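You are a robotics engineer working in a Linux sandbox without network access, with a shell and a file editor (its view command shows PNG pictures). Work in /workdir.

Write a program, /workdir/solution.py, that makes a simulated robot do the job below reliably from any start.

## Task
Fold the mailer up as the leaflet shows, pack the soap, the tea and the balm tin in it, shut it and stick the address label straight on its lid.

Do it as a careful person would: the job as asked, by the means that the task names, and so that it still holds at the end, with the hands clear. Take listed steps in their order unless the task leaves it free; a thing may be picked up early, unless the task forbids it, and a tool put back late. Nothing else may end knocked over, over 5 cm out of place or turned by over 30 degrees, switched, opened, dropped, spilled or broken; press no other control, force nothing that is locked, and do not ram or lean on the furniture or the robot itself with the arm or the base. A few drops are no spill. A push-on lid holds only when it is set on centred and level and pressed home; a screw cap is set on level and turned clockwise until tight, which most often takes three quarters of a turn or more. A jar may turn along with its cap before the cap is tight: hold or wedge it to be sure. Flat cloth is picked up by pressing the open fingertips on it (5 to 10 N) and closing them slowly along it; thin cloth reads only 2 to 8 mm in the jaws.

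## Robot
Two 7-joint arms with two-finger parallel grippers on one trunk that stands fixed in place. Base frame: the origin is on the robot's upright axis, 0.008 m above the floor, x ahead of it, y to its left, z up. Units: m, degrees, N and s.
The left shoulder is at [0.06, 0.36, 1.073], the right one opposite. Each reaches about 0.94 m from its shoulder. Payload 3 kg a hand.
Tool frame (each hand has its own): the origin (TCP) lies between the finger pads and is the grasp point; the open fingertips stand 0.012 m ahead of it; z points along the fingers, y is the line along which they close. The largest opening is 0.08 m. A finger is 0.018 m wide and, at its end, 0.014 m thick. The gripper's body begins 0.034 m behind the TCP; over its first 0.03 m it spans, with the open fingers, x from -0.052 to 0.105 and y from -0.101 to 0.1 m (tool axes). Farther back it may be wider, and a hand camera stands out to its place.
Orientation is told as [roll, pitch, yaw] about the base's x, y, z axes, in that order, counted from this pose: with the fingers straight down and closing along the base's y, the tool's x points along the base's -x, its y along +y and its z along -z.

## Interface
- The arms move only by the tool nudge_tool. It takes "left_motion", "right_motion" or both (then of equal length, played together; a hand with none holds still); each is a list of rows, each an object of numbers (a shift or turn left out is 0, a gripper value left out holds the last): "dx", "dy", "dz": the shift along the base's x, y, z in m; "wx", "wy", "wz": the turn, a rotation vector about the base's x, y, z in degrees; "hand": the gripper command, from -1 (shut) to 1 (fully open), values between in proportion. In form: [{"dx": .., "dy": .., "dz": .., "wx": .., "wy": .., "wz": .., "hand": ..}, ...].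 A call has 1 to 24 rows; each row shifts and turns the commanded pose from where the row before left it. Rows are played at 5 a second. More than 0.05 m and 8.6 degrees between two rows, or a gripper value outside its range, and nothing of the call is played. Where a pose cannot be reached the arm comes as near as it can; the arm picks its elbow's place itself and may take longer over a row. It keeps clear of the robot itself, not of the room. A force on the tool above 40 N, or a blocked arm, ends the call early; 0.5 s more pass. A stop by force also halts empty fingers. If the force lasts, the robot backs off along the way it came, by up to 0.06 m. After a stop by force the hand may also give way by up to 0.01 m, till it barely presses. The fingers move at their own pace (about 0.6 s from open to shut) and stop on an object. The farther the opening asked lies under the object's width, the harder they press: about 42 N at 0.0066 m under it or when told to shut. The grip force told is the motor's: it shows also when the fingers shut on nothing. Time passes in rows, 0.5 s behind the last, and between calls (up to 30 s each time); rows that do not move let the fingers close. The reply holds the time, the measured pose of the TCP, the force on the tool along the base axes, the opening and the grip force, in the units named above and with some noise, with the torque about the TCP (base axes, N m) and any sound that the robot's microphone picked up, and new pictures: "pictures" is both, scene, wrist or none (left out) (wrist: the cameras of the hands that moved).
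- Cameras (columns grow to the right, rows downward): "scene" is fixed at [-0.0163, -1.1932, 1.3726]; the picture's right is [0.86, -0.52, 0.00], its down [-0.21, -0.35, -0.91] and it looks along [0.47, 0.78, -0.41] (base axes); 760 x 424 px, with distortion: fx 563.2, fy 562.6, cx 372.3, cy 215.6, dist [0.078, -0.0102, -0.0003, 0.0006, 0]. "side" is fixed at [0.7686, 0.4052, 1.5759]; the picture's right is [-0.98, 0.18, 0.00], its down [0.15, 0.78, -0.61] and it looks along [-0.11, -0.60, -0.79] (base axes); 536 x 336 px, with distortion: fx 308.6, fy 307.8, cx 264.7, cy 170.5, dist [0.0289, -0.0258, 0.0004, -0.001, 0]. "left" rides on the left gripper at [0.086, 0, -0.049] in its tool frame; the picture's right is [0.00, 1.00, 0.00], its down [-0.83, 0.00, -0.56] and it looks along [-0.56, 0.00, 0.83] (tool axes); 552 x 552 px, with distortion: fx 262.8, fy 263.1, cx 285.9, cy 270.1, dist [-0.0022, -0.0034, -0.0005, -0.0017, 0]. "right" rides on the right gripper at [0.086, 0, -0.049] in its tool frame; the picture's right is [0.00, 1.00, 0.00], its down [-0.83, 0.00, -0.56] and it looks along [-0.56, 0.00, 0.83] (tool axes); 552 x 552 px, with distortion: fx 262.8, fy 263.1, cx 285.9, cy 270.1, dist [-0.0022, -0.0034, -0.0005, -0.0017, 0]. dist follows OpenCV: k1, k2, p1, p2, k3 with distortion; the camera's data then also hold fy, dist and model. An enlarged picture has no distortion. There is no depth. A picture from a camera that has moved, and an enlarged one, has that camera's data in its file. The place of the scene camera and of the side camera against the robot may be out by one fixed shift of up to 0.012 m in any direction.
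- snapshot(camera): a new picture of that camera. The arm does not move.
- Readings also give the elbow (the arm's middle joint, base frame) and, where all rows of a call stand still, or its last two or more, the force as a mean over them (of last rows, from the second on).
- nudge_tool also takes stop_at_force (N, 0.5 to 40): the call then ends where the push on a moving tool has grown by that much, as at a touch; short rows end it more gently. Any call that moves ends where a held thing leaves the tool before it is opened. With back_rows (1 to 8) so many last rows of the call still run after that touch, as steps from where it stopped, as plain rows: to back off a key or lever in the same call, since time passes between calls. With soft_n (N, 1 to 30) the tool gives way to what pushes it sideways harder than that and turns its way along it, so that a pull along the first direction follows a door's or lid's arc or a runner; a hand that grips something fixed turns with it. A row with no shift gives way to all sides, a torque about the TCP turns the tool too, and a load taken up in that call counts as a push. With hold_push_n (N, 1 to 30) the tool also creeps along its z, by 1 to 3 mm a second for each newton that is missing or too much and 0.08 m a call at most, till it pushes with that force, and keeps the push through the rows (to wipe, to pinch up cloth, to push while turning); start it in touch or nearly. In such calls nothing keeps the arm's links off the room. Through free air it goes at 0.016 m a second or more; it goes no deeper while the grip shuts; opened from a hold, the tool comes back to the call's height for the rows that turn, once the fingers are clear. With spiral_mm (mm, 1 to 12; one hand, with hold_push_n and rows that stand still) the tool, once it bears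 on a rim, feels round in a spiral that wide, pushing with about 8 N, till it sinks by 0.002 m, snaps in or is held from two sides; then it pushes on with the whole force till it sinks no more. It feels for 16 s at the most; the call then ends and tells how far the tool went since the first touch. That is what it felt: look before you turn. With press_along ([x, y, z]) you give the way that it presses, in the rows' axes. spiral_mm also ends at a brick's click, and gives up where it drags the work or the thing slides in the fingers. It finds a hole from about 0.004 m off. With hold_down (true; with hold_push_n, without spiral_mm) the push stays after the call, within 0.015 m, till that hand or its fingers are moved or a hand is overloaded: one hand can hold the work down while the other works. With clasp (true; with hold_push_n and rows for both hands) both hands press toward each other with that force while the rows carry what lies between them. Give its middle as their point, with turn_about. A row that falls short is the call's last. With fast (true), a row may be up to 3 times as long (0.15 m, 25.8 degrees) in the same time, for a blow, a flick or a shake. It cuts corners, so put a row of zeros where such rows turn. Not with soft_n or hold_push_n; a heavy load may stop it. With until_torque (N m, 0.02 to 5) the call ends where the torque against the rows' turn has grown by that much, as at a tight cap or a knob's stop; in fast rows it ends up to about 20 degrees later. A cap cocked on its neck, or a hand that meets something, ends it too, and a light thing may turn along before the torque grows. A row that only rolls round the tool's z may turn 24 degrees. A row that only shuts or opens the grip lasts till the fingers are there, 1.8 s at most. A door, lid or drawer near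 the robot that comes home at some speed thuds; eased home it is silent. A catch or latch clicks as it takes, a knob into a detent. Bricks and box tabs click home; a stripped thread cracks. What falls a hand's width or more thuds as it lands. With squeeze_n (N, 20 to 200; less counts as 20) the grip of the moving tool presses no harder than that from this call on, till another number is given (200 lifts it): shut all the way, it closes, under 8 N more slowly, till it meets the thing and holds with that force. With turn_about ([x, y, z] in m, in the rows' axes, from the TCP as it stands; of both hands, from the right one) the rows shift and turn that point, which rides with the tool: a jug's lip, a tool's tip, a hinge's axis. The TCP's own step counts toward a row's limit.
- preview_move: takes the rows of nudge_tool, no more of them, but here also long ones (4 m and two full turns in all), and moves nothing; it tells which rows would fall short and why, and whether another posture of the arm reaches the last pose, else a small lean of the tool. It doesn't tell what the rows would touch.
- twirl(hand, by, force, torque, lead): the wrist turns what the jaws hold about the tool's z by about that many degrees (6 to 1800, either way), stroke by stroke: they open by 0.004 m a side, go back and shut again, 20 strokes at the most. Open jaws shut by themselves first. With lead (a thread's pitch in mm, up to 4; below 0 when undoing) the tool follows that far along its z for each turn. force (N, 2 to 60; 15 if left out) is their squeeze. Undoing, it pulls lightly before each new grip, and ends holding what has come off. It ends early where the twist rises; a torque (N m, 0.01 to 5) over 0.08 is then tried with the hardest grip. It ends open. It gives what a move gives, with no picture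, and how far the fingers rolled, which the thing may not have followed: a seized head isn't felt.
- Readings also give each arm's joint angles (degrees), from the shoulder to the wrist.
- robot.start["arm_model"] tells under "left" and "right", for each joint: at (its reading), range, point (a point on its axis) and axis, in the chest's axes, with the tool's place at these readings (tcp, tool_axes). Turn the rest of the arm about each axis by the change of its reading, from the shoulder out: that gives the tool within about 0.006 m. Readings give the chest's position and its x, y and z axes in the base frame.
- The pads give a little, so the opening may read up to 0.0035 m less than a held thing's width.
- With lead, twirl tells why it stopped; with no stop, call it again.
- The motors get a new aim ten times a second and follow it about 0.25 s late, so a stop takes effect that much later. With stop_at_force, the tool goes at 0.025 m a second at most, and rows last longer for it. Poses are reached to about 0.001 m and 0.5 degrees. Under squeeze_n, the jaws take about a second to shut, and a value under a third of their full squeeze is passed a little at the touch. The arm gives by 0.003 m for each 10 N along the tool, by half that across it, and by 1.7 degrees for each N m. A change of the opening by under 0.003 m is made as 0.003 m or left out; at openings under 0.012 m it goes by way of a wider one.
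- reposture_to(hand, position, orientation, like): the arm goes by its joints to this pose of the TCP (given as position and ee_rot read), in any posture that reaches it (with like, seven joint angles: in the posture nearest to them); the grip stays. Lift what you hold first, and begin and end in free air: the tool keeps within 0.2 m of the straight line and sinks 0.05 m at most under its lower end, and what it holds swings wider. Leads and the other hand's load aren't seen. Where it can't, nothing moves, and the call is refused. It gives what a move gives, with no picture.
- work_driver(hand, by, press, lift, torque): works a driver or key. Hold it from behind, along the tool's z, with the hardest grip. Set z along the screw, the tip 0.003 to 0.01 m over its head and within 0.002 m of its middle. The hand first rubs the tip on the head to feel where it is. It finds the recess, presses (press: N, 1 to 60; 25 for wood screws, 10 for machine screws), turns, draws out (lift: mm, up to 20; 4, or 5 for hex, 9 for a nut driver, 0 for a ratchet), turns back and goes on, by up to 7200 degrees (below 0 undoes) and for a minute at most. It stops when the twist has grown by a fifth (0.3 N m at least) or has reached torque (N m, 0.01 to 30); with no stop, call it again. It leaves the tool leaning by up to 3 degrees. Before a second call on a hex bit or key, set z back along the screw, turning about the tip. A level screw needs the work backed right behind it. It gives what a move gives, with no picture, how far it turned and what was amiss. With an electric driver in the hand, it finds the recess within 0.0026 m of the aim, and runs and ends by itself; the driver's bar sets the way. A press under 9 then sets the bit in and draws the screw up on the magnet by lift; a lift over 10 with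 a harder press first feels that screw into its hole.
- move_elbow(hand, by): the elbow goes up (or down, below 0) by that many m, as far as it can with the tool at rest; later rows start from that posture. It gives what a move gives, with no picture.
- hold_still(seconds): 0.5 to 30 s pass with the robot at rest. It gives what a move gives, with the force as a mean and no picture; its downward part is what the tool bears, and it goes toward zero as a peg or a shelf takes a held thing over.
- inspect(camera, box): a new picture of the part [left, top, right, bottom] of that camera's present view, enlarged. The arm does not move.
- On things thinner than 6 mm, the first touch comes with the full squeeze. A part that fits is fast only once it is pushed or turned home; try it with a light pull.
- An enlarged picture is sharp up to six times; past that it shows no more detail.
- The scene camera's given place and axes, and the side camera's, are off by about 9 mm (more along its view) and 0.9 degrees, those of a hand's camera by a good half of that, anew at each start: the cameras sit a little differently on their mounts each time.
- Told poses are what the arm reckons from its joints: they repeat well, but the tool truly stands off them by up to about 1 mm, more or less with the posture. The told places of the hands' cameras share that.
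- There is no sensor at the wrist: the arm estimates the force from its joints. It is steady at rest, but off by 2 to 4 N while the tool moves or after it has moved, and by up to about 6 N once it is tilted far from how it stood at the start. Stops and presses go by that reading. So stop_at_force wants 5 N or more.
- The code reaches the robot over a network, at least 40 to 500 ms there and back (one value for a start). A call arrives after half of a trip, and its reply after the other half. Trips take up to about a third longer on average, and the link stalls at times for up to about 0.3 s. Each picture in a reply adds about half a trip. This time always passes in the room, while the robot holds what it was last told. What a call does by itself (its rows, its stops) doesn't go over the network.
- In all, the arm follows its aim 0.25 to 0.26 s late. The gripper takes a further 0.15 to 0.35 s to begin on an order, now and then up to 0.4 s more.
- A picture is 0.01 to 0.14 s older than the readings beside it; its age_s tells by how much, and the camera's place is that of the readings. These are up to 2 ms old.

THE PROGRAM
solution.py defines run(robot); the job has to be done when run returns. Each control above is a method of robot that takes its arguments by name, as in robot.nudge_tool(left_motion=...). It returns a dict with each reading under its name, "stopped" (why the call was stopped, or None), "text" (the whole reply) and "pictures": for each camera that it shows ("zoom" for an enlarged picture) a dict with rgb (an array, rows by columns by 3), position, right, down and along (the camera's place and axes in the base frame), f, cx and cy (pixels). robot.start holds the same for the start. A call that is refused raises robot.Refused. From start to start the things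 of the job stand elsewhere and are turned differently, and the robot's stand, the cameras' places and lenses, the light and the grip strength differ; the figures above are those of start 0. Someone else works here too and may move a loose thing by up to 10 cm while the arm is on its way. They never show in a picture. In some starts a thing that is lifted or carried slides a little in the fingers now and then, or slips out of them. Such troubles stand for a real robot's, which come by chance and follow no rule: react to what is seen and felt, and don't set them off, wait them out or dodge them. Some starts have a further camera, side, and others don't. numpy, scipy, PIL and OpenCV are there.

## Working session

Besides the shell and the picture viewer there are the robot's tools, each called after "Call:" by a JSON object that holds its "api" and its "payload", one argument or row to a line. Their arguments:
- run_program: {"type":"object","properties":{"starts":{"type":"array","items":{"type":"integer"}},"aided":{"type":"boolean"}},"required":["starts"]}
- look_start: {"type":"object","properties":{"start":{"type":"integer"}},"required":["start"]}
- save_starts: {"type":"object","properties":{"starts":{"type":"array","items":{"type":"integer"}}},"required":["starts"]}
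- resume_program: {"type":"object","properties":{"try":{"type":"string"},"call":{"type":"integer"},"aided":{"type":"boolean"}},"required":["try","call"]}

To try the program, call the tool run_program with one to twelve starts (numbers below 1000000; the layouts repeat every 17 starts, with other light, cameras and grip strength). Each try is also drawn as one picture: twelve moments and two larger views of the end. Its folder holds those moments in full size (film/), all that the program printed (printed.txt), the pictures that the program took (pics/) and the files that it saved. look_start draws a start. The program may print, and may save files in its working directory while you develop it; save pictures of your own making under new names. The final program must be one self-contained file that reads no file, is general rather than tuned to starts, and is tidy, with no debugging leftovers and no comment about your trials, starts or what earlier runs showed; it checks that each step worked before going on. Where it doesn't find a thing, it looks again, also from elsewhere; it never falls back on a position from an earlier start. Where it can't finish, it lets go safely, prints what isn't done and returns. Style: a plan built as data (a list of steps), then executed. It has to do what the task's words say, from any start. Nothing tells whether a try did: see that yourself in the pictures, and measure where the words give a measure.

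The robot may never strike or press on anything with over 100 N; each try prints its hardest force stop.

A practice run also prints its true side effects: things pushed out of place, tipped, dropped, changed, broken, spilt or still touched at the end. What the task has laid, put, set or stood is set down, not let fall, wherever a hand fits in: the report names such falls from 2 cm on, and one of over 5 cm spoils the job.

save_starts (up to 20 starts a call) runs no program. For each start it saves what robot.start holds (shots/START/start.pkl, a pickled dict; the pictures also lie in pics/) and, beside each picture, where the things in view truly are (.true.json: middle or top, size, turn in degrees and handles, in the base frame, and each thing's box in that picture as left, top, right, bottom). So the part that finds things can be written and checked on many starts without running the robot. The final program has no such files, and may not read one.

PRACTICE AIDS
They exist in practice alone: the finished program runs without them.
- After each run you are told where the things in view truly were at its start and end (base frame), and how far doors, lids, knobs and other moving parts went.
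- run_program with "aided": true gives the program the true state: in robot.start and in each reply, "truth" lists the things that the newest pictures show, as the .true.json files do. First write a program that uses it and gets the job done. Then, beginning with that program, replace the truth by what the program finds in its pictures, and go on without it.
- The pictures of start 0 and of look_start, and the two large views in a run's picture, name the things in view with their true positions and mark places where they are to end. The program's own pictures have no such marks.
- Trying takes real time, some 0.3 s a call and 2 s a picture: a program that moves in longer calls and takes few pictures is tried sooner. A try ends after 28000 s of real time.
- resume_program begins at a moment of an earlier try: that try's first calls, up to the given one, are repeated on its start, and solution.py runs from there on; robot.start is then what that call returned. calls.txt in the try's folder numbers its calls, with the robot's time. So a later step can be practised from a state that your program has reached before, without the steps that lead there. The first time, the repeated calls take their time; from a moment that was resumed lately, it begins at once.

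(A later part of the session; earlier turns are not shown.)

View /tmp/scene.png

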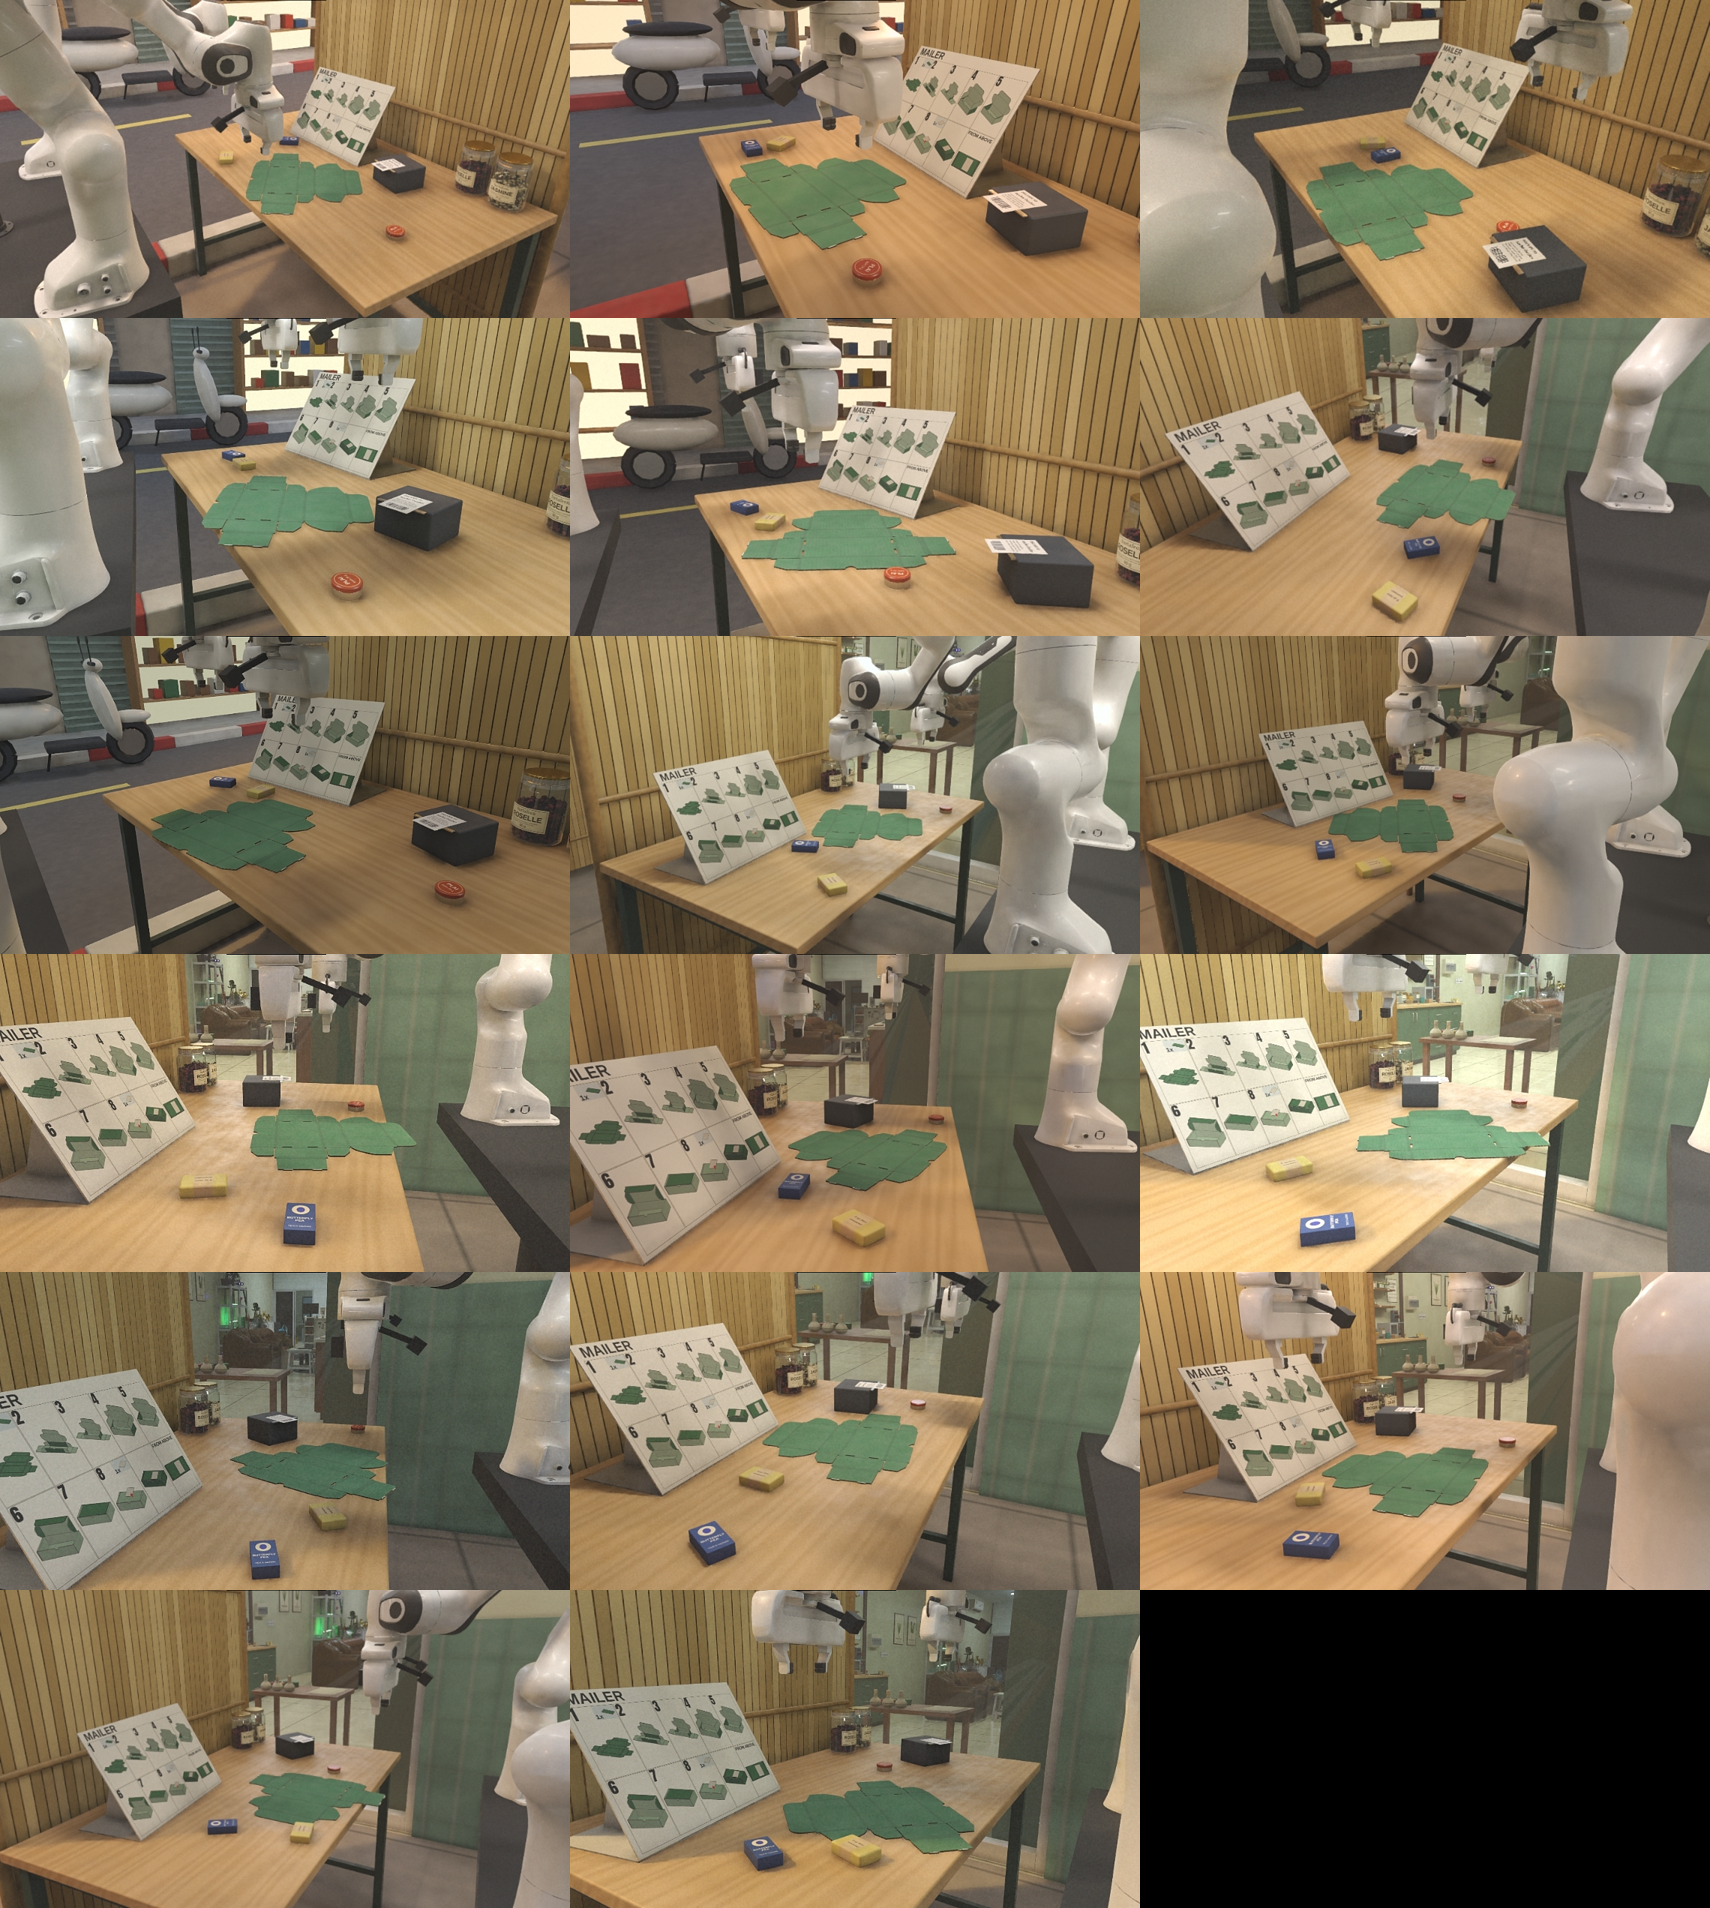

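```bash
cd /workdir; cat > solution.py <<'E'
def run(robot):
    for b in ([440,50,680,270],[450,60,560,160],[520,70,670,180],[420,130,560,240],[500,160,640,270],[530,230,700,350],[200,190,460,350]):
        r=robot.inspect(camera='scene',box=b)
        print(r['text'])
        print(r['pictures']['zoom']['rgb'].shape)
    print(r.get('truth'))
    print([a for a in dir(robot) if not a.startswith('_')])
E
```

```text
(no output)
```

Call:
{"api": "run_program", "payload": {
  "starts": [1],
  "aided": true
}}

```text
start 1: the program ran to its end; ended at 3 s after 7 calls; force stops 0; side effects: none; picture: runs/002_start1/film.png
truly, at the start (base frame, m): mailer middle [0.606, -0.031, 0.748], turned -91.0 degrees; soap middle [0.709, 0.263, 0.757], turned -150.0 degrees; mailer inside top [0.61, -0.031, 0.749], turned -91.0 degrees; tea middle [0.624, 0.271, 0.757], turned -8.0 degrees; balm tin middle [0.58, -0.352, 0.757], turned -156.0 degrees; address label middle [0.864, -0.393, 0.821], turned -107.0 degrees; mailer right inner wall middle [0.604, -0.223, 0.748], turned to 0.0 degrees (shut 90.0, open 0.0); mailer right wall top middle [0.604, -0.193, 0.748], turned to 0.0 degrees (shut 90.0, open 0.0); mailer right outer wall middle [0.605, -0.162, 0.748], turned to -0.0 degrees (shut 90.0, open 0.0); mailer right front ear middle [0.526, -0.153, 0.748], turned to -0.0 degrees (shut 90.0, open 0.0); mailer left inner wall middle [0.608, 0.161, 0.748], turned to 0.0 degrees (shut 90.0, open 0.0); mailer left wall top middle [0.608, 0.131, 0.748], turned to 0.0 degrees (shut 90.0, open 0.0); mailer right back ear middle [0.683, -0.155, 0.748], turned to 0.0 degrees (shut 90.0, open 0.0); mailer left back ear middle [0.686, 0.091, 0.748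], turned to 0.0 degrees (shut 90.0, open 0.0); mailer left outer wall middle [0.608, 0.1, 0.748], turned to -0.0 degrees (shut 90.0, open 0.0); mailer left lid wing middle [0.767, 0.079, 0.748], turned to 0.0 degrees (shut 90.0, open 0.0)
truly, at the end (base frame, m): mailer middle [0.606, -0.031, 0.748], turned -91.0 degrees; soap middle [0.709, 0.263, 0.757], turned -150.0 degrees; mailer inside top [0.61, -0.031, 0.749], turned -91.0 degrees; tea middle [0.624, 0.271, 0.757], turned -8.0 degrees; balm tin middle [0.58, -0.352, 0.757], turned -156.0 degrees; address label middle [0.864, -0.393, 0.821], turned -107.0 degrees; mailer right inner wall middle [0.604, -0.223, 0.748], turned to 0.0 degrees (shut 90.0, open 0.0); mailer right wall top middle [0.604, -0.193, 0.748], turned to 0.0 degrees (shut 90.0, open 0.0); mailer right outer wall middle [0.605, -0.162, 0.748], turned to -0.0 degrees (shut 90.0, open 0.0); mailer right front ear middle [0.526, -0.153, 0.748], turned to -0.0 degrees (shut 90.0, open 0.0); mailer left inner wall middle [0.608, 0.161, 0.748], turned to 0.0 degrees (shut 90.0, open 0.0); mailer right back ear middle [0.683, -0.155, 0.748], turned to 0.0 degrees (shut 90.0, open 0.0); mailer left wall top middle [0.608, 0.131, 0.748], turned to 0.0 degrees (shut 90.0, open 0.0); mailer left back ear middle [0.686, 0.091, 0.748], turned to 0.0 degrees (shut 90.0, open 0.0); mailer left outer wall middle [0.608, 0.1, 0.748], turned to -0.0 degrees (shut 90.0, open 0.0); mailer left lid wing middle [0.767, 0.079, 0.748], turned to 0.0 degrees (shut 90.0, open 0.0)
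truly, parts that move: mailer right inner wall turns from 90 (shut) to 0 (open) degrees: 0 at the start, 0 to 0 on the way, 0 at the end; mailer right wall top turns from 90 (shut) to 0 (open) degrees: 0 at the start, 0 to 0 on the way, 0 at the end; mailer right outer wall turns from 90 (shut) to 0 (open) degrees: -0 at the start, -0 to -0 on the way, -0 at the end; mailer right front ear turns from 90 (shut) to 0 (open) degrees: -0 at the start, -0 to -0 on the way, -0 at the end; mailer left inner wall turns from 90 (shut) to 0 (open) degrees: 0 at the start, 0 to 0 on the way, 0 at the end; mailer left wall top turns from 90 (shut) to 0 (open) degrees: 0 at the start, 0 to 0 on the way, 0 at the end; mailer right back ear turns from 90 (shut) to 0 (open) degrees: 0 at the start, 0 to 0 on the way, 0 at the end; mailer left back ear turns from 90 (shut) to 0 (open) degrees: 0 at the start, 0 to 0 on the way, 0 at the end
me': 'tea', 'centre': [0.624, 0.271, 0.757], 'size': [0.042, 0.075, 0.022], 'yaw': -8.0, 'tilt': 0, 'foot_top_z': [0.746, 0.768]}, {'name': 'balm tin', 'centre': [0.58, -0.352, 0.757], 'size': [0.048, 0.048, 0.021], 'yaw': -156.0, 'tilt': 0, 'foot_top_z': [0.746, 0.767]}, {'name': 'address label', 'centre': [0.864, -0.393, 0.821], 'size': [0.06, 0.085, 0.0], 'yaw': -107.0, 'tilt': 0, 'foot_top_z': [0.821, 0.822]}, {'name': 'mailer right inner wall', 'centre': [0.604, -0.223, 0.748], 'handles': [[0.604, -0.242, 0.748]], 'moves': 'turns', 'axis': [-1.0, 0.01, 0.0], 'pivot': [0.604, -0.196, 0.748], 'now': 0.0, 'shut_open': [90.0, 0.0]}, {'name': 'mailer right wall top', 'centre': [0.604, -0.193, 0.748], 'moves': 'turns', 'axis': [-1.0, 0.01, 0.0], 'pivot': [0.604, -0.189, 0.748], 'now': 0.0, 'shut_open': [90.0, 0.0]}, {'name': 'mailer right outer wall',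 'centre': [0.605, -0.162, 0.748], 'moves': 'turns', 'axis': [-1.0, 0.01, 0.0], 'pivot': [0.605, -0.134, 0.748], 'now': -0.0, 'shut_open': [90.0, 0.0]}, {'name': 'mailer right front ear', 'centre': [0.526, -0.153, 0.748], 'handles': [[0.53, -0.171, 0.748]], 'moves': 'turns', 'axis': [-1.0, 0.01, 0.0], 'pivot': [0.524, -0.13, 0.748], 'now': -0.0, 'shut_open': [90.0, 0.0]}, {'name': 'mailer left inner wall', 'centre': [0.608, 0.161, 0.748], 'handles': [[0.609, 0.18, 0.748]], 'moves': 'turns', 'axis': [1.0, -0.01, 0.0], 'pivot': [0.608, 0.134, 0.748], 'now': 0.0, 'shut_open': [90.0, 0.0]}, {'name': 'mailer right back ear', 'centre': [0.683, -0.155, 0.748], 'handles': [[0.679, -0.172, 0.748]], 'moves': 'turns', 'axis': [-1.0, 0.01, 0.0], 'pivot': [0.686, -0.132, 0.748], 'now': 0.0, 'shut_open': [90.0, 0.0]}, {'name': 'mailer left wall top', 'centre': [0.608, 0.131, 0.748], 'moves': 'turns', 'axis': [1.0, -0.01, 0.0], 'pivot': [0.608, 0.127, 0.748], 'now': 0.0, 'shut_open': [90.0, 0.0]}, {'name': 'mailer left back ear', 'centre': [0.686, 0.091, 0.748], 'handles': [[0.683, 0.108, 0.748]], 'moves': 'turns', 'axis': [1.0, -0.01, 0.0], 'pivot': [0.688, 0.068, 0.748], 'now': 0.0, 'shut_open': [90.0, 0.0]}, {'name': 'mailer left outer wall', 'centre': [0.608, 0.1, 0.748], 'moves': 'turns', 'axis': [1.0, -0.01, 0.0], 'pivot': [0.607, 0.072, 0.748], 'now': -0.0, 'shut_open': [90.0, 0.0]}, {'name': 'mailer left lid wing', 'centre': [0.767, 0.079, 0.748], 'handles': [[0.778, 0.097, 0.748]], 'moves': 'turns', 'axis': [1.0, -0.01, 0.0], 'pivot': [0.764, 0.059, 0.748], 'now': 0.0, 'shut_open': [90.0, 0.0]}]
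['Refused', 'start']
```

```bash
cd /workdir; ls -R runs | head -60; head -c 2500 runs/002_start1/printed.txt; cat runs/002_start1/calls.txt
```

```text
runs:
002_start1

runs/002_start1:
calls.txt
film
film.png
pics
printed.txt
solution.py

runs/002_start1/film:
00_0s.png
01_0s.png
02_0s.png
03_0s.png
04_0s.png
05_0s.png
06_3s.png
07_3s.png
08_3s.png
09_3s.png
10_3s.png
11_3s.png

runs/002_start1/pics:
000_left.json
000_left.png
000_right.json
000_right.png
000_scene.json
000_scene.png
000_side.json
000_side.png
001_zoom.json
001_zoom.png
002_zoom.json
002_zoom.png
003_zoom.json
003_zoom.png
004_zoom.json
004_zoom.png
005_zoom.json
005_zoom.png
006_zoom.json
006_zoom.png
007_zoom.json
007_zoom.png
1.93 times; it has an f, cx and cy of its own
(422, 760, 3)
4.24 times; it has an f, cx and cy of its own
(422, 760, 3)
3.86 times; it has an f, cx and cy of its own
(422, 760, 3)
3.84 times; it has an f, cx and cy of its own
(422, 760, 3)
3.85 times; it has an f, cx and cy of its own
(422, 760, 3)
3.54 times; it has an f, cx and cy of its own
(422, 760, 3)
2.64 times; it has an f, cx and cy of its own
(422, 760, 3)
[{'name': 'mailer', 'centre': [0.606, -0.031, 0.748], 'size': [0.206, 0.105, 0.003], 'yaw': -91.0, 'tilt': 0, 'foot_top_z': [0.746, 0.749]}, {'name': 'soap', 'centre': [0.709, 0.263, 0.757], 'size': [0.076, 0.05, 0.022], 'yaw': -150.0, 'tilt': 0, 'foot_top_z': [0.746, 0.768]}, {'name': 'mailer inside', 'top': [0.61, -0.031, 0.749], 'size': [0.162, 0.078], 'yaw': -91.0}, {'name': 'tea', 'centre': [0.624, 0.271, 0.757], 'size': [0.042, 0.075, 0.022], 'yaw': -8.0, 'tilt': 0, 'foot_top_z': [0.746, 0.768]}, {'name': 'balm tin', 'centre': [0.58, -0.352, 0.757], 'size': [0.048, 0.048, 0.021], 'yaw': -156.0, 'tilt': 0, 'foot_top_z': [0.746, 0.767]}, {'name': 'address label',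 'centre': [0.864, -0.393, 0.821], 'size': [0.06, 0.085, 0.0], 'yaw': -107.0, 'tilt': 0, 'foot_top_z': [0.821, 0.822]}, {'name': 'mailer right inner wall', 'centre': [0.604, -0.223, 0.748], 'handles': [[0.604, -0.242, 0.748]], 'moves': 'turns', 'axis': [-1.0, 0.01, 0.0], 'pivot': [0.604, -0.196, 0.748], 'now': 0.0, 'shut_open': [90.0, 0.0]}, {'name': 'mailer right wall top', 'centre': [0.604, -0.193, 0.748], 'moves': 'turns', 'axis': [-1.0, 0.01, 0.0], 'pivot': [0.604, -0.189, 0.748], 'now': 0.0, 'shut_open': [90.0, 0.0]}, {'name': 'mailer right outer wall', 'centre': [0.605, -0.162, 0.748], 'moves': 'turns', 'axis': [-1.0, 0.01, 0.0], 'pivot': [0.605, -0.134, 0.748], 'now': -0.0, 'shut_open': [90.0, 0.0]}, {'name': 'mailer right front ear', 'centre': [0.526, -0.153, 0.748], 'handles': [[0.53, -0.171, 0.748]], 'moves': 'turns', 'axis': [-1.0, 0.01, 0.0], 'pivot': [0.524, -0.13, 0.748], 'now': -0.0, 'shut_open': [90.0, 0.0]}, {'name': 'mailer left inner wall', 'centre': [0.608, 0.161, 0.748], 'handles': [[0.609, 0.18, 0.748]], 'moves': 'turns', 'axis': [1.0, -0.01, 0.0], 'pivot': [0.608, 0.134, 0.748], 'now': 0.0, 'shut_open': [90.0, 0.0]}, {'name': 'mailer right back ear', 'centre': [0.683, -0.155, 0.748], 'handles': [[0.679, -0.172, 0.748]], 'moves': 'turns', 'axis': [-1.0, 0.01, 0.0], 'pivot': [0.686, -0.132, 0.748], 'now': 0.0, 'shut_open': [90.0, 0.0]}, {'name': 'mailer left wal1 0.2 s inspect
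2 0.5 s inspect
3 0.9 s inspect
4 1.3 s inspect
5 1.6 s inspect
6 2.0 s inspect
7 2.4 s inspect
```

```bash
cd /workdir; mkdir -p tools; cat > tools/mont.py <<'E'
import sys
from PIL import Image, ImageDraw
out=sys.argv[1]; n=int(sys.argv[2]); fs=sys.argv[3:]
ims=[Image.open(f).convert('RGB') for f in fs]
w=max(i.width for i in ims);h=max(i.height for i in ims)
W=Image.new('RGB',(w*n,h*((len(ims)+n-1)//n)))
for i,im in enumerate(ims):
    ImageDraw.Draw(im).text((3,3),fs[i].split('/')[-1],fill=(255,255,0))
    W.paste(im,(w*(i%n),h*(i//n)))
W.save(out)
E
python3 tools/mont.py /tmp/m.png 2 runs/002_start1/pics/00[2-7]_zoom.png
```

```text
(no output)
```

View /tmp/m.png

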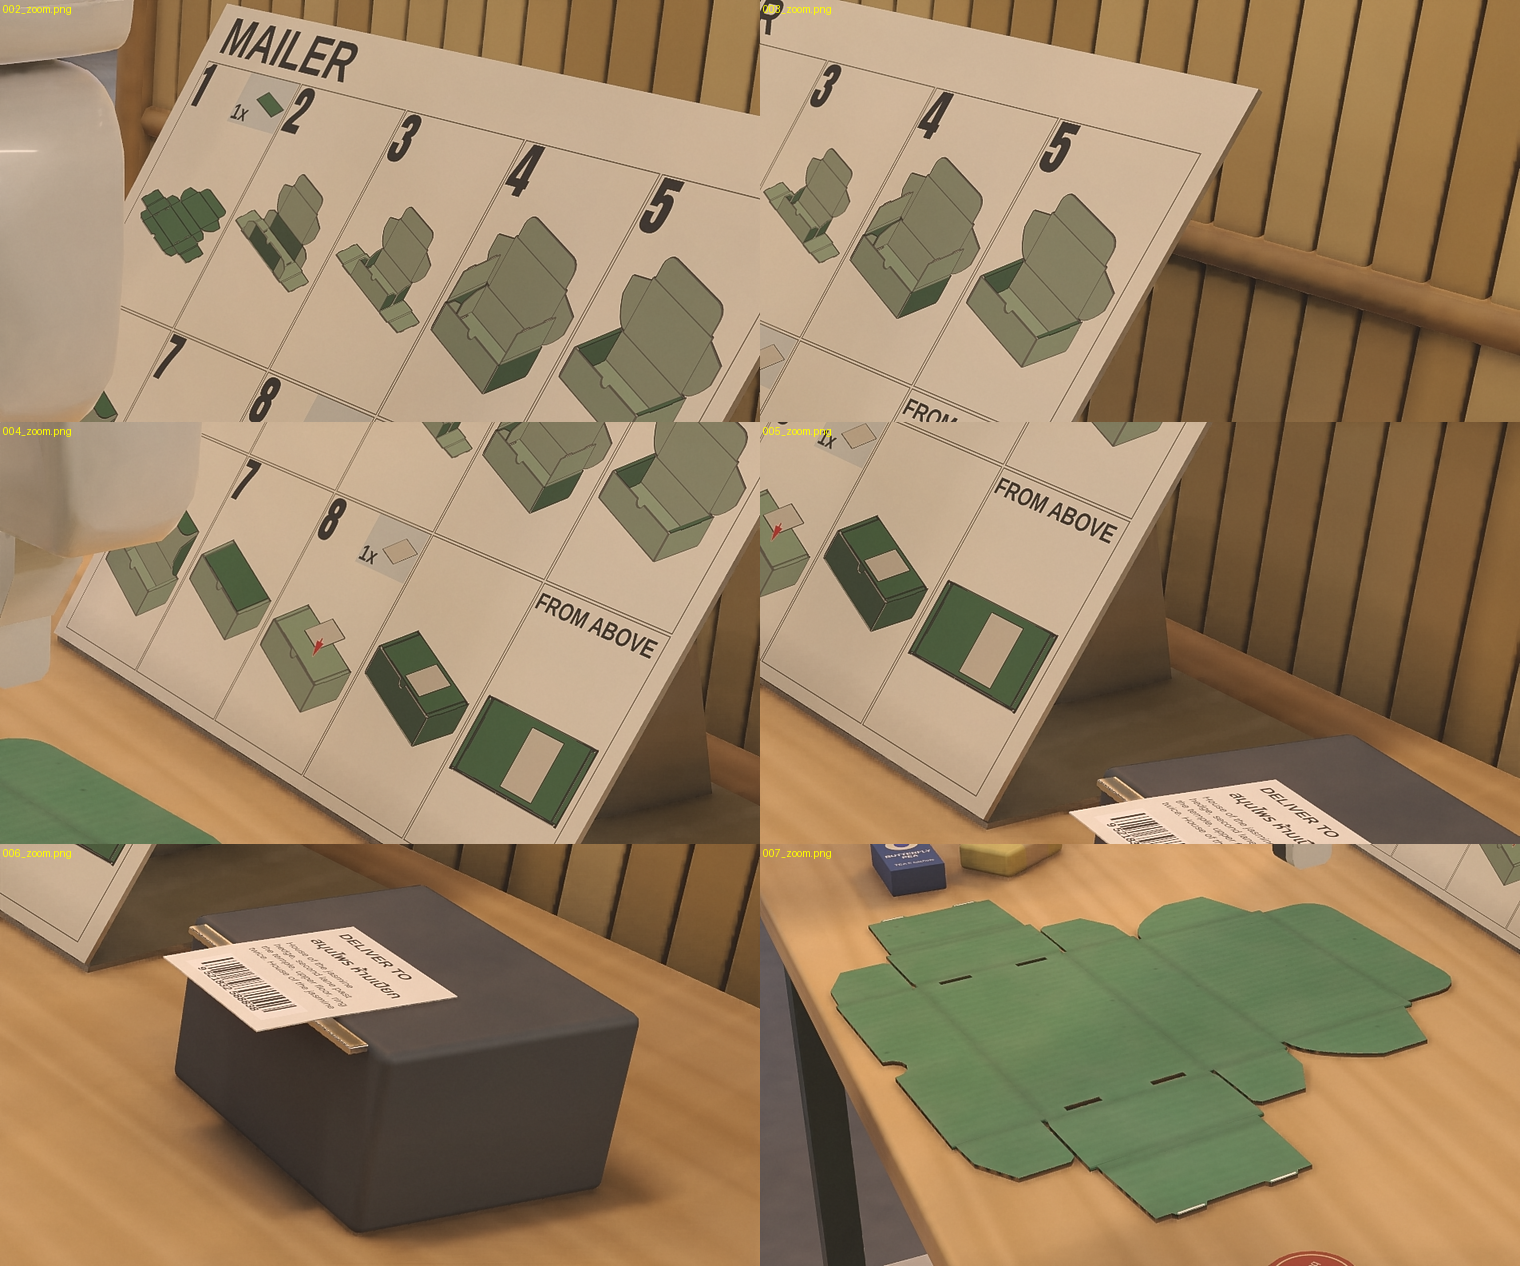

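```bash
cd /workdir; cat > /tmp/a.py <<'E'
import json,glob,pickle,numpy as np,collections
np.set_printoptions(precision=1,suppress=True)
D=collections.defaultdict(lambda:collections.defaultdict(list))
for s in range(17):
    T={}
    for f in glob.glob(f'shots/{s}/pics/*.true.json'):
        for t in json.load(open(f))['things']: T[t['name']]=t
    m=T['mailer'];a=np.radians(m['yaw']);R=np.array([[np.cos(a),-np.sin(a),0],[np.sin(a),np.cos(a),0],[0,0,1]]);c=np.array(m['centre'])
    for n,t in T.items():
        if 'moves' in t:
            D[n]['c'].append(R.T@(t['centre']-c)*1000);D[n]['p'].append(R.T@(t['pivot']-c)*1000);D[n]['a'].append(R.T@t['axis']);D[n]['so'].append(t['shut_open'])
            if 'handles' in t: D[n]['h'].append(R.T@(t['handles'][0]-c)*1000)
        if n in('label feeder','leaflet'): print(s,t)
for n in sorted(D):
    print(n,len(D[n]['c']),{k:np.mean(v,0) for k,v in D[n].items()})
E
python3 /tmp/a.py
```

```text
2 {'name': 'label feeder', 'centre': [0.551, -0.335, 0.785], 'size': [0.12, 0.118, 0.075], 'yaw': -103.0, 'tilt': 0, 'foot_top_z': [0.747, 0.822]}
3 {'name': 'label feeder', 'centre': [0.69, -0.345, 0.77], 'size': [0.12, 0.118, 0.075], 'yaw': -67.0, 'tilt': 0, 'foot_top_z': [0.732, 0.807], 'box': [-7, 230, 41, 305]}
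3 {'name': 'leaflet', 'centre': [0.816, 0.218, 0.865], 'size': [0.42, 0.193, 0.265], 'yaw': -75.0, 'tilt': 0, 'foot_top_z': [0.732, 0.998], 'box': [200, 244, 571, 509]}
7 {'name': 'label feeder', 'centre': [0.705, -0.345, 0.771], 'size': [0.12, 0.118, 0.075], 'yaw': -61.0, 'tilt': 0, 'foot_top_z': [0.734, 0.809], 'box': [-7, 289, 2, 303]}
10 {'name': 'leaflet', 'centre': [0.845, 0.16, 0.87], 'size': [0.42, 0.193, 0.265], 'yaw': -94.0, 'tilt': 0, 'foot_top_z': [0.737, 1.003], 'box': [194, 216, 575, 494]}
10 {'name': 'label feeder', 'centre': [0.655, -0.421, 0.775], 'size': [0.12, 0.118, 0.075], 'yaw': -110.0, 'tilt': 0, 'foot_top_z': [0.737, 0.812]}
13 {'name': 'label feeder', 'centre': [0.778, -0.46, 0.773], 'size': [0.12, 0.118, 0.075], 'yaw': -82.0, 'tilt': 0, 'foot_top_z': [0.735, 0.81], 'box': [-7, 307, 58, 382]}
mailer back wall 6 {'c': array([ 0.5, 80.1,  0. ]), 'p': array([ 0.4, 52.4,  0. ]), 'a': array([ 1., -0.,  0.]), 'so': array([90.,  0.])}
mailer front wall 9 {'c': array([  0.4, -79.9,   0. ]), 'p': array([  0.2, -52.6,   0. ]), 'a': array([-1., -0.,  0.]), 'so': array([90.,  0.])}
mailer left back ear 12 {'c': array([-122.6,   78.4,    0. ]), 'p': array([-99.8,  80.8,   0. ]), 'a': array([-0.,  1.,  0.]), 'so': array([90.,  0.]), 'h': array([-140.2,   74.6,    0. ])}
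mailer left front ear 9 {'c': array([-122.7,  -78.9,    0. ]), 'p': array([-99.7, -81.1,   0. ]), 'a': array([-0.,  1.,  0.]), 'so': array([90.,  0.]), 'h': array([-140.2,  -75.1,    0. ])}
mailer left inner wall 13 {'c': array([-192.1,   -0.6,    0. ]), 'p': array([-165.2,   -0.5,    0. ]), 'a': array([-0.,  1.,  0.]), 'so': array([90.,  0.]), 'h': array([-211.4,   -0.3,    0. ])}
mailer left lid wing 12 {'c': array([-111.9,  158.9,    0. ]), 'p': array([-92. , 156.5,   0. ]), 'a': array([-0.,  1.,  0.]), 'so': array([90.,  0.]), 'h': array([-130.2,  169.6,    0. ])}
mailer left outer wall 12 {'c': array([-131.1,   -0.2,    0. ]), 'p': array([-103.3,   -0.3,    0. ]), 'a': array([-0.,  1.,  0.]), 'so': array([90.,  0.])}
mailer left wall top 12 {'c': array([-161.8,   -0.5,    0. ]), 'p': array([-158.2,   -0.3,    0. ]), 'a': array([-0.,  1.,  0.]), 'so': array([90.,  0.])}
mailer lid 8 {'c': array([  0.2, 158.3,   0. ]), 'p': array([  0.3, 107.3,   0. ]), 'a': array([1., 0., 0.]), 'so': array([90.,  0.])}
mailer right back ear 10 {'c': array([122.7,  78.6,   0. ]), 'p': array([99.8, 80.9,  0. ]), 'a': array([ 0., -1.,  0.]), 'so': array([90.,  0.]), 'h': array([140.4,  74.8,   0. ])}
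mailer right front ear 12 {'c': array([123. , -78.3,   0. ]), 'p': array([100. , -80.7,   0. ]), 'a': array([ 0., -1.,  0.]), 'so': array([90.,  0.]), 'h': array([140.6, -74.5,   0. ])}
mailer right inner wall 11 {'c': array([192.1,   0.6,   0. ]), 'p': array([165. ,   0.4,   0. ]), 'a': array([ 0., -1.,  0.]), 'so': array([90.,  0.]), 'h': array([211.3,   0.6,   0. ])}
mailer right lid wing 8 {'c': array([112.5, 159. ,   0. ]), 'p': array([ 92.5, 156.5,   0. ]), 'a': array([-0., -1.,  0.]), 'so': array([90.,  0.]), 'h': array([130.5, 169.5,   0. ])}
mailer right outer wall 11 {'c': array([131.1,   0.5,   0. ]), 'p': array([103.3,   0.4,   0. ]), 'a': array([ 0., -1.,  0.]), 'so': array([90.,  0.])}
mailer right wall top 11 {'c': array([162.1,   0.4,   0. ]), 'p': array([158.4,   0.5,   0. ]), 'a': array([ 0., -1.,  0.]), 'so': array([90.,  0.])}
mailer tuck flap 7 {'c': array([  0.3, 233.1,   0. ]), 'p': array([  0.3, 209.1,   0. ]), 'a': array([1., 0., 0.]), 'so': array([90.,  0.]), 'h': array([  0.2, 248.9,   0. ])}
```

Call:
{"api": "look_start", "payload": {
  "start": 1
}}

```text
time_s: 0.0
left_position: [0.6629, 0.2243, 1.0407]
left_ee_rot: [0.0, 0.0, 0.0]
left_wrist_force: [0.0, 0.0, 0.0]
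left_wrist_torque: [0.0, 0.0, 0.0]
left_gripper_width: 0.0799
left_finger_force: 0.0
left_joint angles: [8.4, 13.5, 4.6, 105.5, -1.2, 61.1, 13.4]
left_elbow: [0.2109, 0.3311, 1.361]
right_position: [0.5622, -0.317, 0.9858]
right_ee_rot: [0.0, 0.0, -0.1]
right_wrist_force: [0.0, 0.0, 0.0]
right_wrist_torque: [0.0, 0.0, 0.0]
right_gripper_width: 0.0799
right_finger_force: 0.1
right_joint angles: [4.3, -1.0, 0.7, 133.4, 0.0, 47.7, 5.0]
right_elbow: [0.1361, -0.3531, 1.3898]
chest position: [-0.0, 0.0001, 1.073]
chest axes: [[1.0, -0.0005, 0.0], [0.0005, 1.0, 0.0], [0.0, 0.0, 1.0]]
pictures: runs/003_start1/pics/000_scene.png, runs/003_start1/pics/000_right.png, runs/003_start1/pics/000_left.png, runs/003_start1/pics/000_side.png
```

```bash
cd /workdir; mkdir -p dev; cat > dev/lib0.py <<'E'
import numpy as np, cv2, pickle
from scipy.spatial.transform import Rotation as Rot
np.set_printoptions(precision=4, suppress=True, linewidth=200)
R0 = np.diag([-1., 1., -1.])
def rpy(r, p, y): return Rot.from_euler('xyz', [r, p, y], degrees=True).as_matrix() @ R0
def rv(v): return Rot.from_rotvec(v, degrees=True).as_matrix()
def unit(v): v = np.asarray(v, float); return v / np.linalg.norm(v)
def frame(z, x):
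    z = unit(z); x = unit(np.asarray(x, float) - z * np.dot(z, x)); return np.c_[x, np.cross(z, x), z]
def grip(w): return float(np.clip(w / 0.04 - 1, -1, 1))
class Bot:
    def __init__(s, robot):
        s.r = robot; s.T = {}; s.take(robot.start); s.cmd = {}; s.sync()
    def take(s, r):
        s.last = r
        for t in r.get('truth', []) or []:
            t['t'] = r.get('time_s'); s.T[t['name']] = t
        return r
    def meas(s, h): return np.array(s.last[h + '_position']), rpy(*s.last[h + '_ee_rot'])
    def force(s, h): return np.array(s.last[h + '_wrist_force'])
    def sync(s, hs=('left', 'right')):
        for h in hs: s.cmd[h] = s.meas(h)
    def go(s, left=None, right=None, step=0.04, turn=8., **kw):
        P = {h: v for h, v in (('left', left), ('right', right)) if v is not None}
        P = {h: [v] if isinstance(v, tuple) else v for h, v in P.items()}
        rows = {h: [] for h in P}; cur = {h: s.cmd[h] for h in P}
        for i in range(max(len(v) for v in P.values())):
            seg = {}; n = 1
            for h in P:
                w = P[h][min(i, len(P[h]) - 1)]
                p = cur[h][0] if w[0] is None else np.array(w[0], float); R = cur[h][1] if w[1] is None else w[1]
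                d = p - cur[h][0]; a = Rot.from_matrix(R @ cur[h][1].T).as_rotvec(degrees=True)
                seg[h] = (d, a, w[2] if len(w) > 2 else None); cur[h] = (p, R)
                n = max(n, int(np.ceil(np.linalg.norm(d) / step)), int(np.ceil(np.linalg.norm(a) / turn)))
            for h, (d, a, g) in seg.items():
                row = dict(zip(('dx', 'dy', 'dz', 'wx', 'wy', 'wz'), map(float, np.r_[d, a] / n)))
                if g is not None: row['hand'] = grip(g)
                rows[h] += [row] * n
        N = len(next(iter(rows.values())))
        for k in range(0, N, 24):
            r = s.take(s.r.nudge_tool(**{h + '_motion': v[k:k + 24] for h, v in rows.items()}, **kw))
            ex = [l for l in r['text'].split('\n') if not l.startswith(('left_', 'right_', 'time_s', 'chest'))]
            if ex: print('  >>', ' | '.join(ex)[:300])
            if r['stopped']:
                s.sync(P); return r
        s.cmd.update(cur)
        return r
    def snap(s, cam):
        r = s.r.snapshot(camera=cam)
        for t in r.get('truth', []) or []:
            t['t'] = s.last.get('time_s'); s.T[t['name']] = t
        return r['pictures'][cam]
    def zoom(s, cam, c, half):
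        p = s.r.start['pictures'][cam] if cam in ('scene','side') and cam in s.r.start['pictures'] else s.cams[cam]
        d = np.array(c) - p['position']; z = d @ p['along']
        u = p['cx'] + p['f'] * (d @ p['right']) / z; v = p['cy'] + p['f'] * (d @ p['down']) / z; k = p['f'] * half / z
        H,W=p['rgb'].shape[:2]
        r = s.r.inspect(camera=cam, box=[int(max(0,u - k)), int(max(0,v - k*.56)), int(min(W,u + k)), int(min(H,v + k*.56))])
        for t in r.get('truth', []) or []:
            t['t'] = s.last.get('time_s'); s.T[t['name']] = t
        return r['pictures']['zoom']
E
cat dev/lib0.py - > solution.py <<'E'
def run(robot):
    b=Bot(robot)
    out={}
    # camera straight down over the blank
    Rd=rpy(0,34,0)
    b.go(left=([0.55,0.35,1.05],rpy(0,-20,0)))
    b.snap('left')
    b.go(right=([0.70,-0.03,1.0],Rd))
    print(b.last['text']); print([t['name'] for t in b.last.get('truth',[])])
    out['top']=b.snap('right')
    for i,bx in enumerate(([30,30,290,290],[270,30,530,290],[30,250,290,510],[270,250,530,510])):
        r=robot.inspect(camera='right',box=bx); out[f'z{i}']=r['pictures']['zoom']
        print([t['name'] for t in r.get('truth',[])])
    b.go(right=([0.5,-0.3,1.0],rpy(0,0,0)))
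    b.go(left=([0.70,0.12,1.02],rpy(0,-25,0)))
    out['leaf']=b.snap('left')
    for bx in ([80,120,300,340],[260,120,480,340],[80,220,300,440],[260,220,480,440]): robot.inspect(camera='left',box=bx)
    # look at the right gripper
    Rl=frame([0,-1,0],[0,0,1])@rv([0,34,0])
    b.go(left=([0.5,0.15,0.93],Rl),right=([0.5,-0.15,1.0],rpy(0,0,0),0.0))
    out['g1']=b.snap('left'); out['g1z']=robot.inspect(camera='left',box=[220,220,340,340])['pictures']['zoom'];out['g1p']=b.meas('right')
    b.go(right=([0.5,-0.15,1.0],rpy(0,0,90),0.0))
    out['g2']=b.snap('left'); out['g2z']=robot.inspect(camera='left',box=[220,220,340,340])['pictures']['zoom'];out['g2p']=b.meas('right')
    b.go(right=([0.5,-0.15,1.0],rpy(0,0,90),0.08))
    out['g3']=b.snap('left'); out['g3z']=robot.inspect(camera='left',box=[170,200,400,430])['pictures']['zoom']
    pickle.dump(out,open('look.pkl','wb'))
E
```

```text
(no output)
```

Call:
{"api": "run_program", "payload": {
  "starts": [1],
  "aided": true
}}

```text
start 1: the program ran to its end; ended at 28 s after 24 calls; force stops 0; side effects: none; picture: runs/004_start1/film.png
truly, at the start (base frame, m): mailer middle [0.606, -0.031, 0.748], turned -91.0 degrees; soap middle [0.709, 0.263, 0.757], turned -150.0 degrees; mailer inside top [0.61, -0.031, 0.749], turned -91.0 degrees; tea middle [0.624, 0.271, 0.757], turned -8.0 degrees; balm tin middle [0.58, -0.352, 0.757], turned -156.0 degrees; address label middle [0.864, -0.393, 0.821], turned -107.0 degrees; mailer right inner wall middle [0.604, -0.223, 0.748], turned to 0.0 degrees (shut 90.0, open 0.0); mailer right wall top middle [0.604, -0.193, 0.748], turned to 0.0 degrees (shut 90.0, open 0.0); mailer right outer wall middle [0.605, -0.162, 0.748], turned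 to -0.0 degrees (shut 90.0, open 0.0); mailer right front ear middle [0.526, -0.153, 0.748], turned to -0.0 degrees (shut 90.0, open 0.0); mailer left inner wall middle [0.608, 0.161, 0.748], turned to 0.0 degrees (shut 90.0, open 0.0); mailer left wall top middle [0.608, 0.131, 0.748], turned to 0.0 degrees (shut 90.0, open 0.0); mailer right back ear middle [0.683, -0.155, 0.748], turned to 0.0 degrees (shut 90.0, open 0.0); mailer left back ear middle [0.686, 0.091, 0.748], turned to 0.0 degrees (shut 90.0, open 0.0); mailer left outer wall middle [0.608, 0.1, 0.748], turned to -0.0 degrees (shut 90.0, open 0.0); mailer left lid wing middle [0.767, 0.079, 0.748], turned to 0.0 degrees (shut 90.0, open 0.0)
truly, at the end (base frame, m): mailer middle [0.606, -0.031, 0.748], turned -91.0 degrees; soap middle [0.709, 0.263, 0.757], turned -150.0 degrees; mailer inside top [0.61, -0.031, 0.749], turned -91.0 degrees; tea middle [0.624, 0.271, 0.757], turned -8.0 degrees; balm tin middle [0.58, -0.352, 0.757], turned -156.0 degrees; address label middle [0.864, -0.393, 0.821], turned -107.0 degrees; mailer left front ear middle [0.529, 0.093, 0.748], turned to -0.0 degrees (shut 90.0, open 0.0); mailer left inner wall middle [0.608, 0.161, 0.748], turned to 0.0 degrees (shut 90.0, open 0.0); mailer left wall top middle [0.608, 0.131, 0.748], turned to 0.0 degrees (shut 90.0, open 0.0); mailer left outer wall middle [0.608, 0.1, 0.748], turned to -0.0 degrees (shut 90.0, open 0.0); mailer right front ear middle [0.526, -0.153, 0.748], turned to -0.0 degrees (shut 90.0, open 0.0); mailer front wall middle [0.526, -0.03, 0.748], turned to -0.0 degrees (shut 90.0, open 0.0); mailer left back ear middle [0.686, 0.091, 0.748], turned to 0.0 degrees (shut 90.0, open 0.0); mailer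 right wall top middle [0.604, -0.193, 0.748], turned to 0.0 degrees (shut 90.0, open 0.0); mailer right outer wall middle [0.605, -0.162, 0.748], turned to -0.0 degrees (shut 90.0, open 0.0); mailer right inner wall middle [0.604, -0.223, 0.748], turned to 0.0 degrees (shut 90.0, open 0.0)
truly, parts that move: mailer right inner wall turns from 90 (shut) to 0 (open) degrees: 0 at the start, 0 to 0 on the way, 0 at the end; mailer right wall top turns from 90 (shut) to 0 (open) degrees: 0 at the start, 0 to 0 on the way, 0 at the end; mailer right outer wall turns from 90 (shut) to 0 (open) degrees: -0 at the start, -0 to -0 on the way, -0 at the end; mailer right front ear turns from 90 (shut) to 0 (open) degrees: -0 at the start, -0 to -0 on the way, -0 at the end; mailer left inner wall turns from 90 (shut) to 0 (open) degrees: 0 at the start, 0 to 0 on the way, 0 at the end; mailer left wall top turns from 90 (shut) to 0 (open) degrees: 0 at the start, 0 to 0 on the way, 0 at the end; mailer right back ear turns from 90 (shut) to 0 (open) degrees: 0 at the start, 0 to 0 on the way, 0 at the end; mailer left back ear turns from 90 (shut) to 0 (open) degrees: 0 at the start, 0 to 0 on the way, 0 at the end
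[0.6825, -0.0656, 0.9978]
right_ee_rot: [-0.3, 29.7, -0.3]
right_wrist_force: [-2.8, -3.4, -0.4]
right_wrist_torque: [0.22, -0.14, -0.19]
right_gripper_width: 0.0799
right_finger_force: 0.2
right_joint angles: [18.9, 63.1, 9.2, 28.5, 4.1, 115.9, 26.1]
right_elbow: [0.3571, -0.245, 1.144]
right hand out of reach, approached as far as the arm can: row 8 (row 8: the arm is stretched; short by 0.04 m and 4.0 degrees)
right joints allow a turn about the tool's z of: [90.0, -240.0]
chest position: [-0.0001, 0.0001, 1.073]
chest axes: [[1.0, 0.0, 0.0001], [0.0, 1.0, 0.0001], [-0.0001, -0.0001, 1.0]]
['mailer', 'soap', 'mailer inside', 'tea', 'balm tin', 'address label', 'mailer back wall', 'mailer lid', 'mailer right back ear', 'mailer right lid wing', 'mailer right outer wall', 'mailer right wall top', 'mailer left back ear', 'mailer front wall', 'mailer tuck flap', 'mailer left lid wing']
['mailer', 'soap', 'mailer inside', 'tea', 'balm tin', 'address label', 'mailer back wall', 'mailer lid', 'mailer right back ear', 'mailer right lid wing', 'mailer right outer wall', 'mailer right wall top', 'mailer left back ear', 'mailer tuck flap', 'mailer front wall', 'mailer left lid wing']
['mailer', 'soap', 'mailer inside', 'tea', 'balm tin', 'address label', 'mailer back wall', 'mailer lid', 'mailer right back ear', 'mailer right lid wing', 'mailer right outer wall', 'mailer right wall top', 'mailer left back ear', 'mailer tuck flap', 'mailer front wall', 'mailer left lid wing']
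['mailer', 'soap', 'mailer inside', 'tea', 'balm tin', 'address label', 'mailer back wall', 'mailer lid', 'mailer right back ear', 'mailer right lid wing', 'mailer right outer wall', 'mailer right wall top', 'mailer left back ear', 'mailer tuck flap', 'mailer front wall', 'mailer left lid wing']
['mailer', 'soap', 'mailer inside', 'tea', 'balm tin', 'address label', 'mailer back wall', 'mailer lid', 'mailer right back ear', 'mailer right lid wing', 'mailer right outer wall', 'mailer right wall top', 'mailer left back ear', 'mailer tuck flap', 'mailer front wall', 'mailer left lid wing']
  >> right joints allow a turn about the tool's z of: [120.0, -250.0]
  >> left joints allow a turn about the tool's z of: [260.0, -130.0]
  >> left joints allow a turn about the tool's z of: [220.0, -100.0] | right joints allow a turn about the tool's z of: [100.0, -240.0]
  >> right joints allow a turn about the tool's z of: [190.0, -140.0]
  >> right joints allow a turn about the tool's z of: [190.0, -140.0]
```

```bash
cd /workdir; ls runs/004_start1 runs/004_start1/pics | grep -v json | tr '\n' ' '; P=runs/004_start1/pics; python3 tools/mont.py /tmp/m.png 3 $(ls $P/*.png | sed -n '5,16p'); python3 tools/mont.py /tmp/m2.png 3 $(ls $P/*.png | tail -6)
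```

```text
runs/004_start1: calls.txt film film.png look.pkl pics printed.txt solution.py  runs/004_start1/pics: 000_left.png 000_right.png 000_scene.png 000_side.png 002_left.png 005_right.png 006_zoom.png 007_zoom.png 008_zoom.png 009_zoom.png 013_left.png 014_zoom.png 015_zoom.png 016_zoom.png 017_zoom.png 020_left.png 021_zoom.png 023_left.png 024_zoom.png 027_left.png 028_zoom.png 
```

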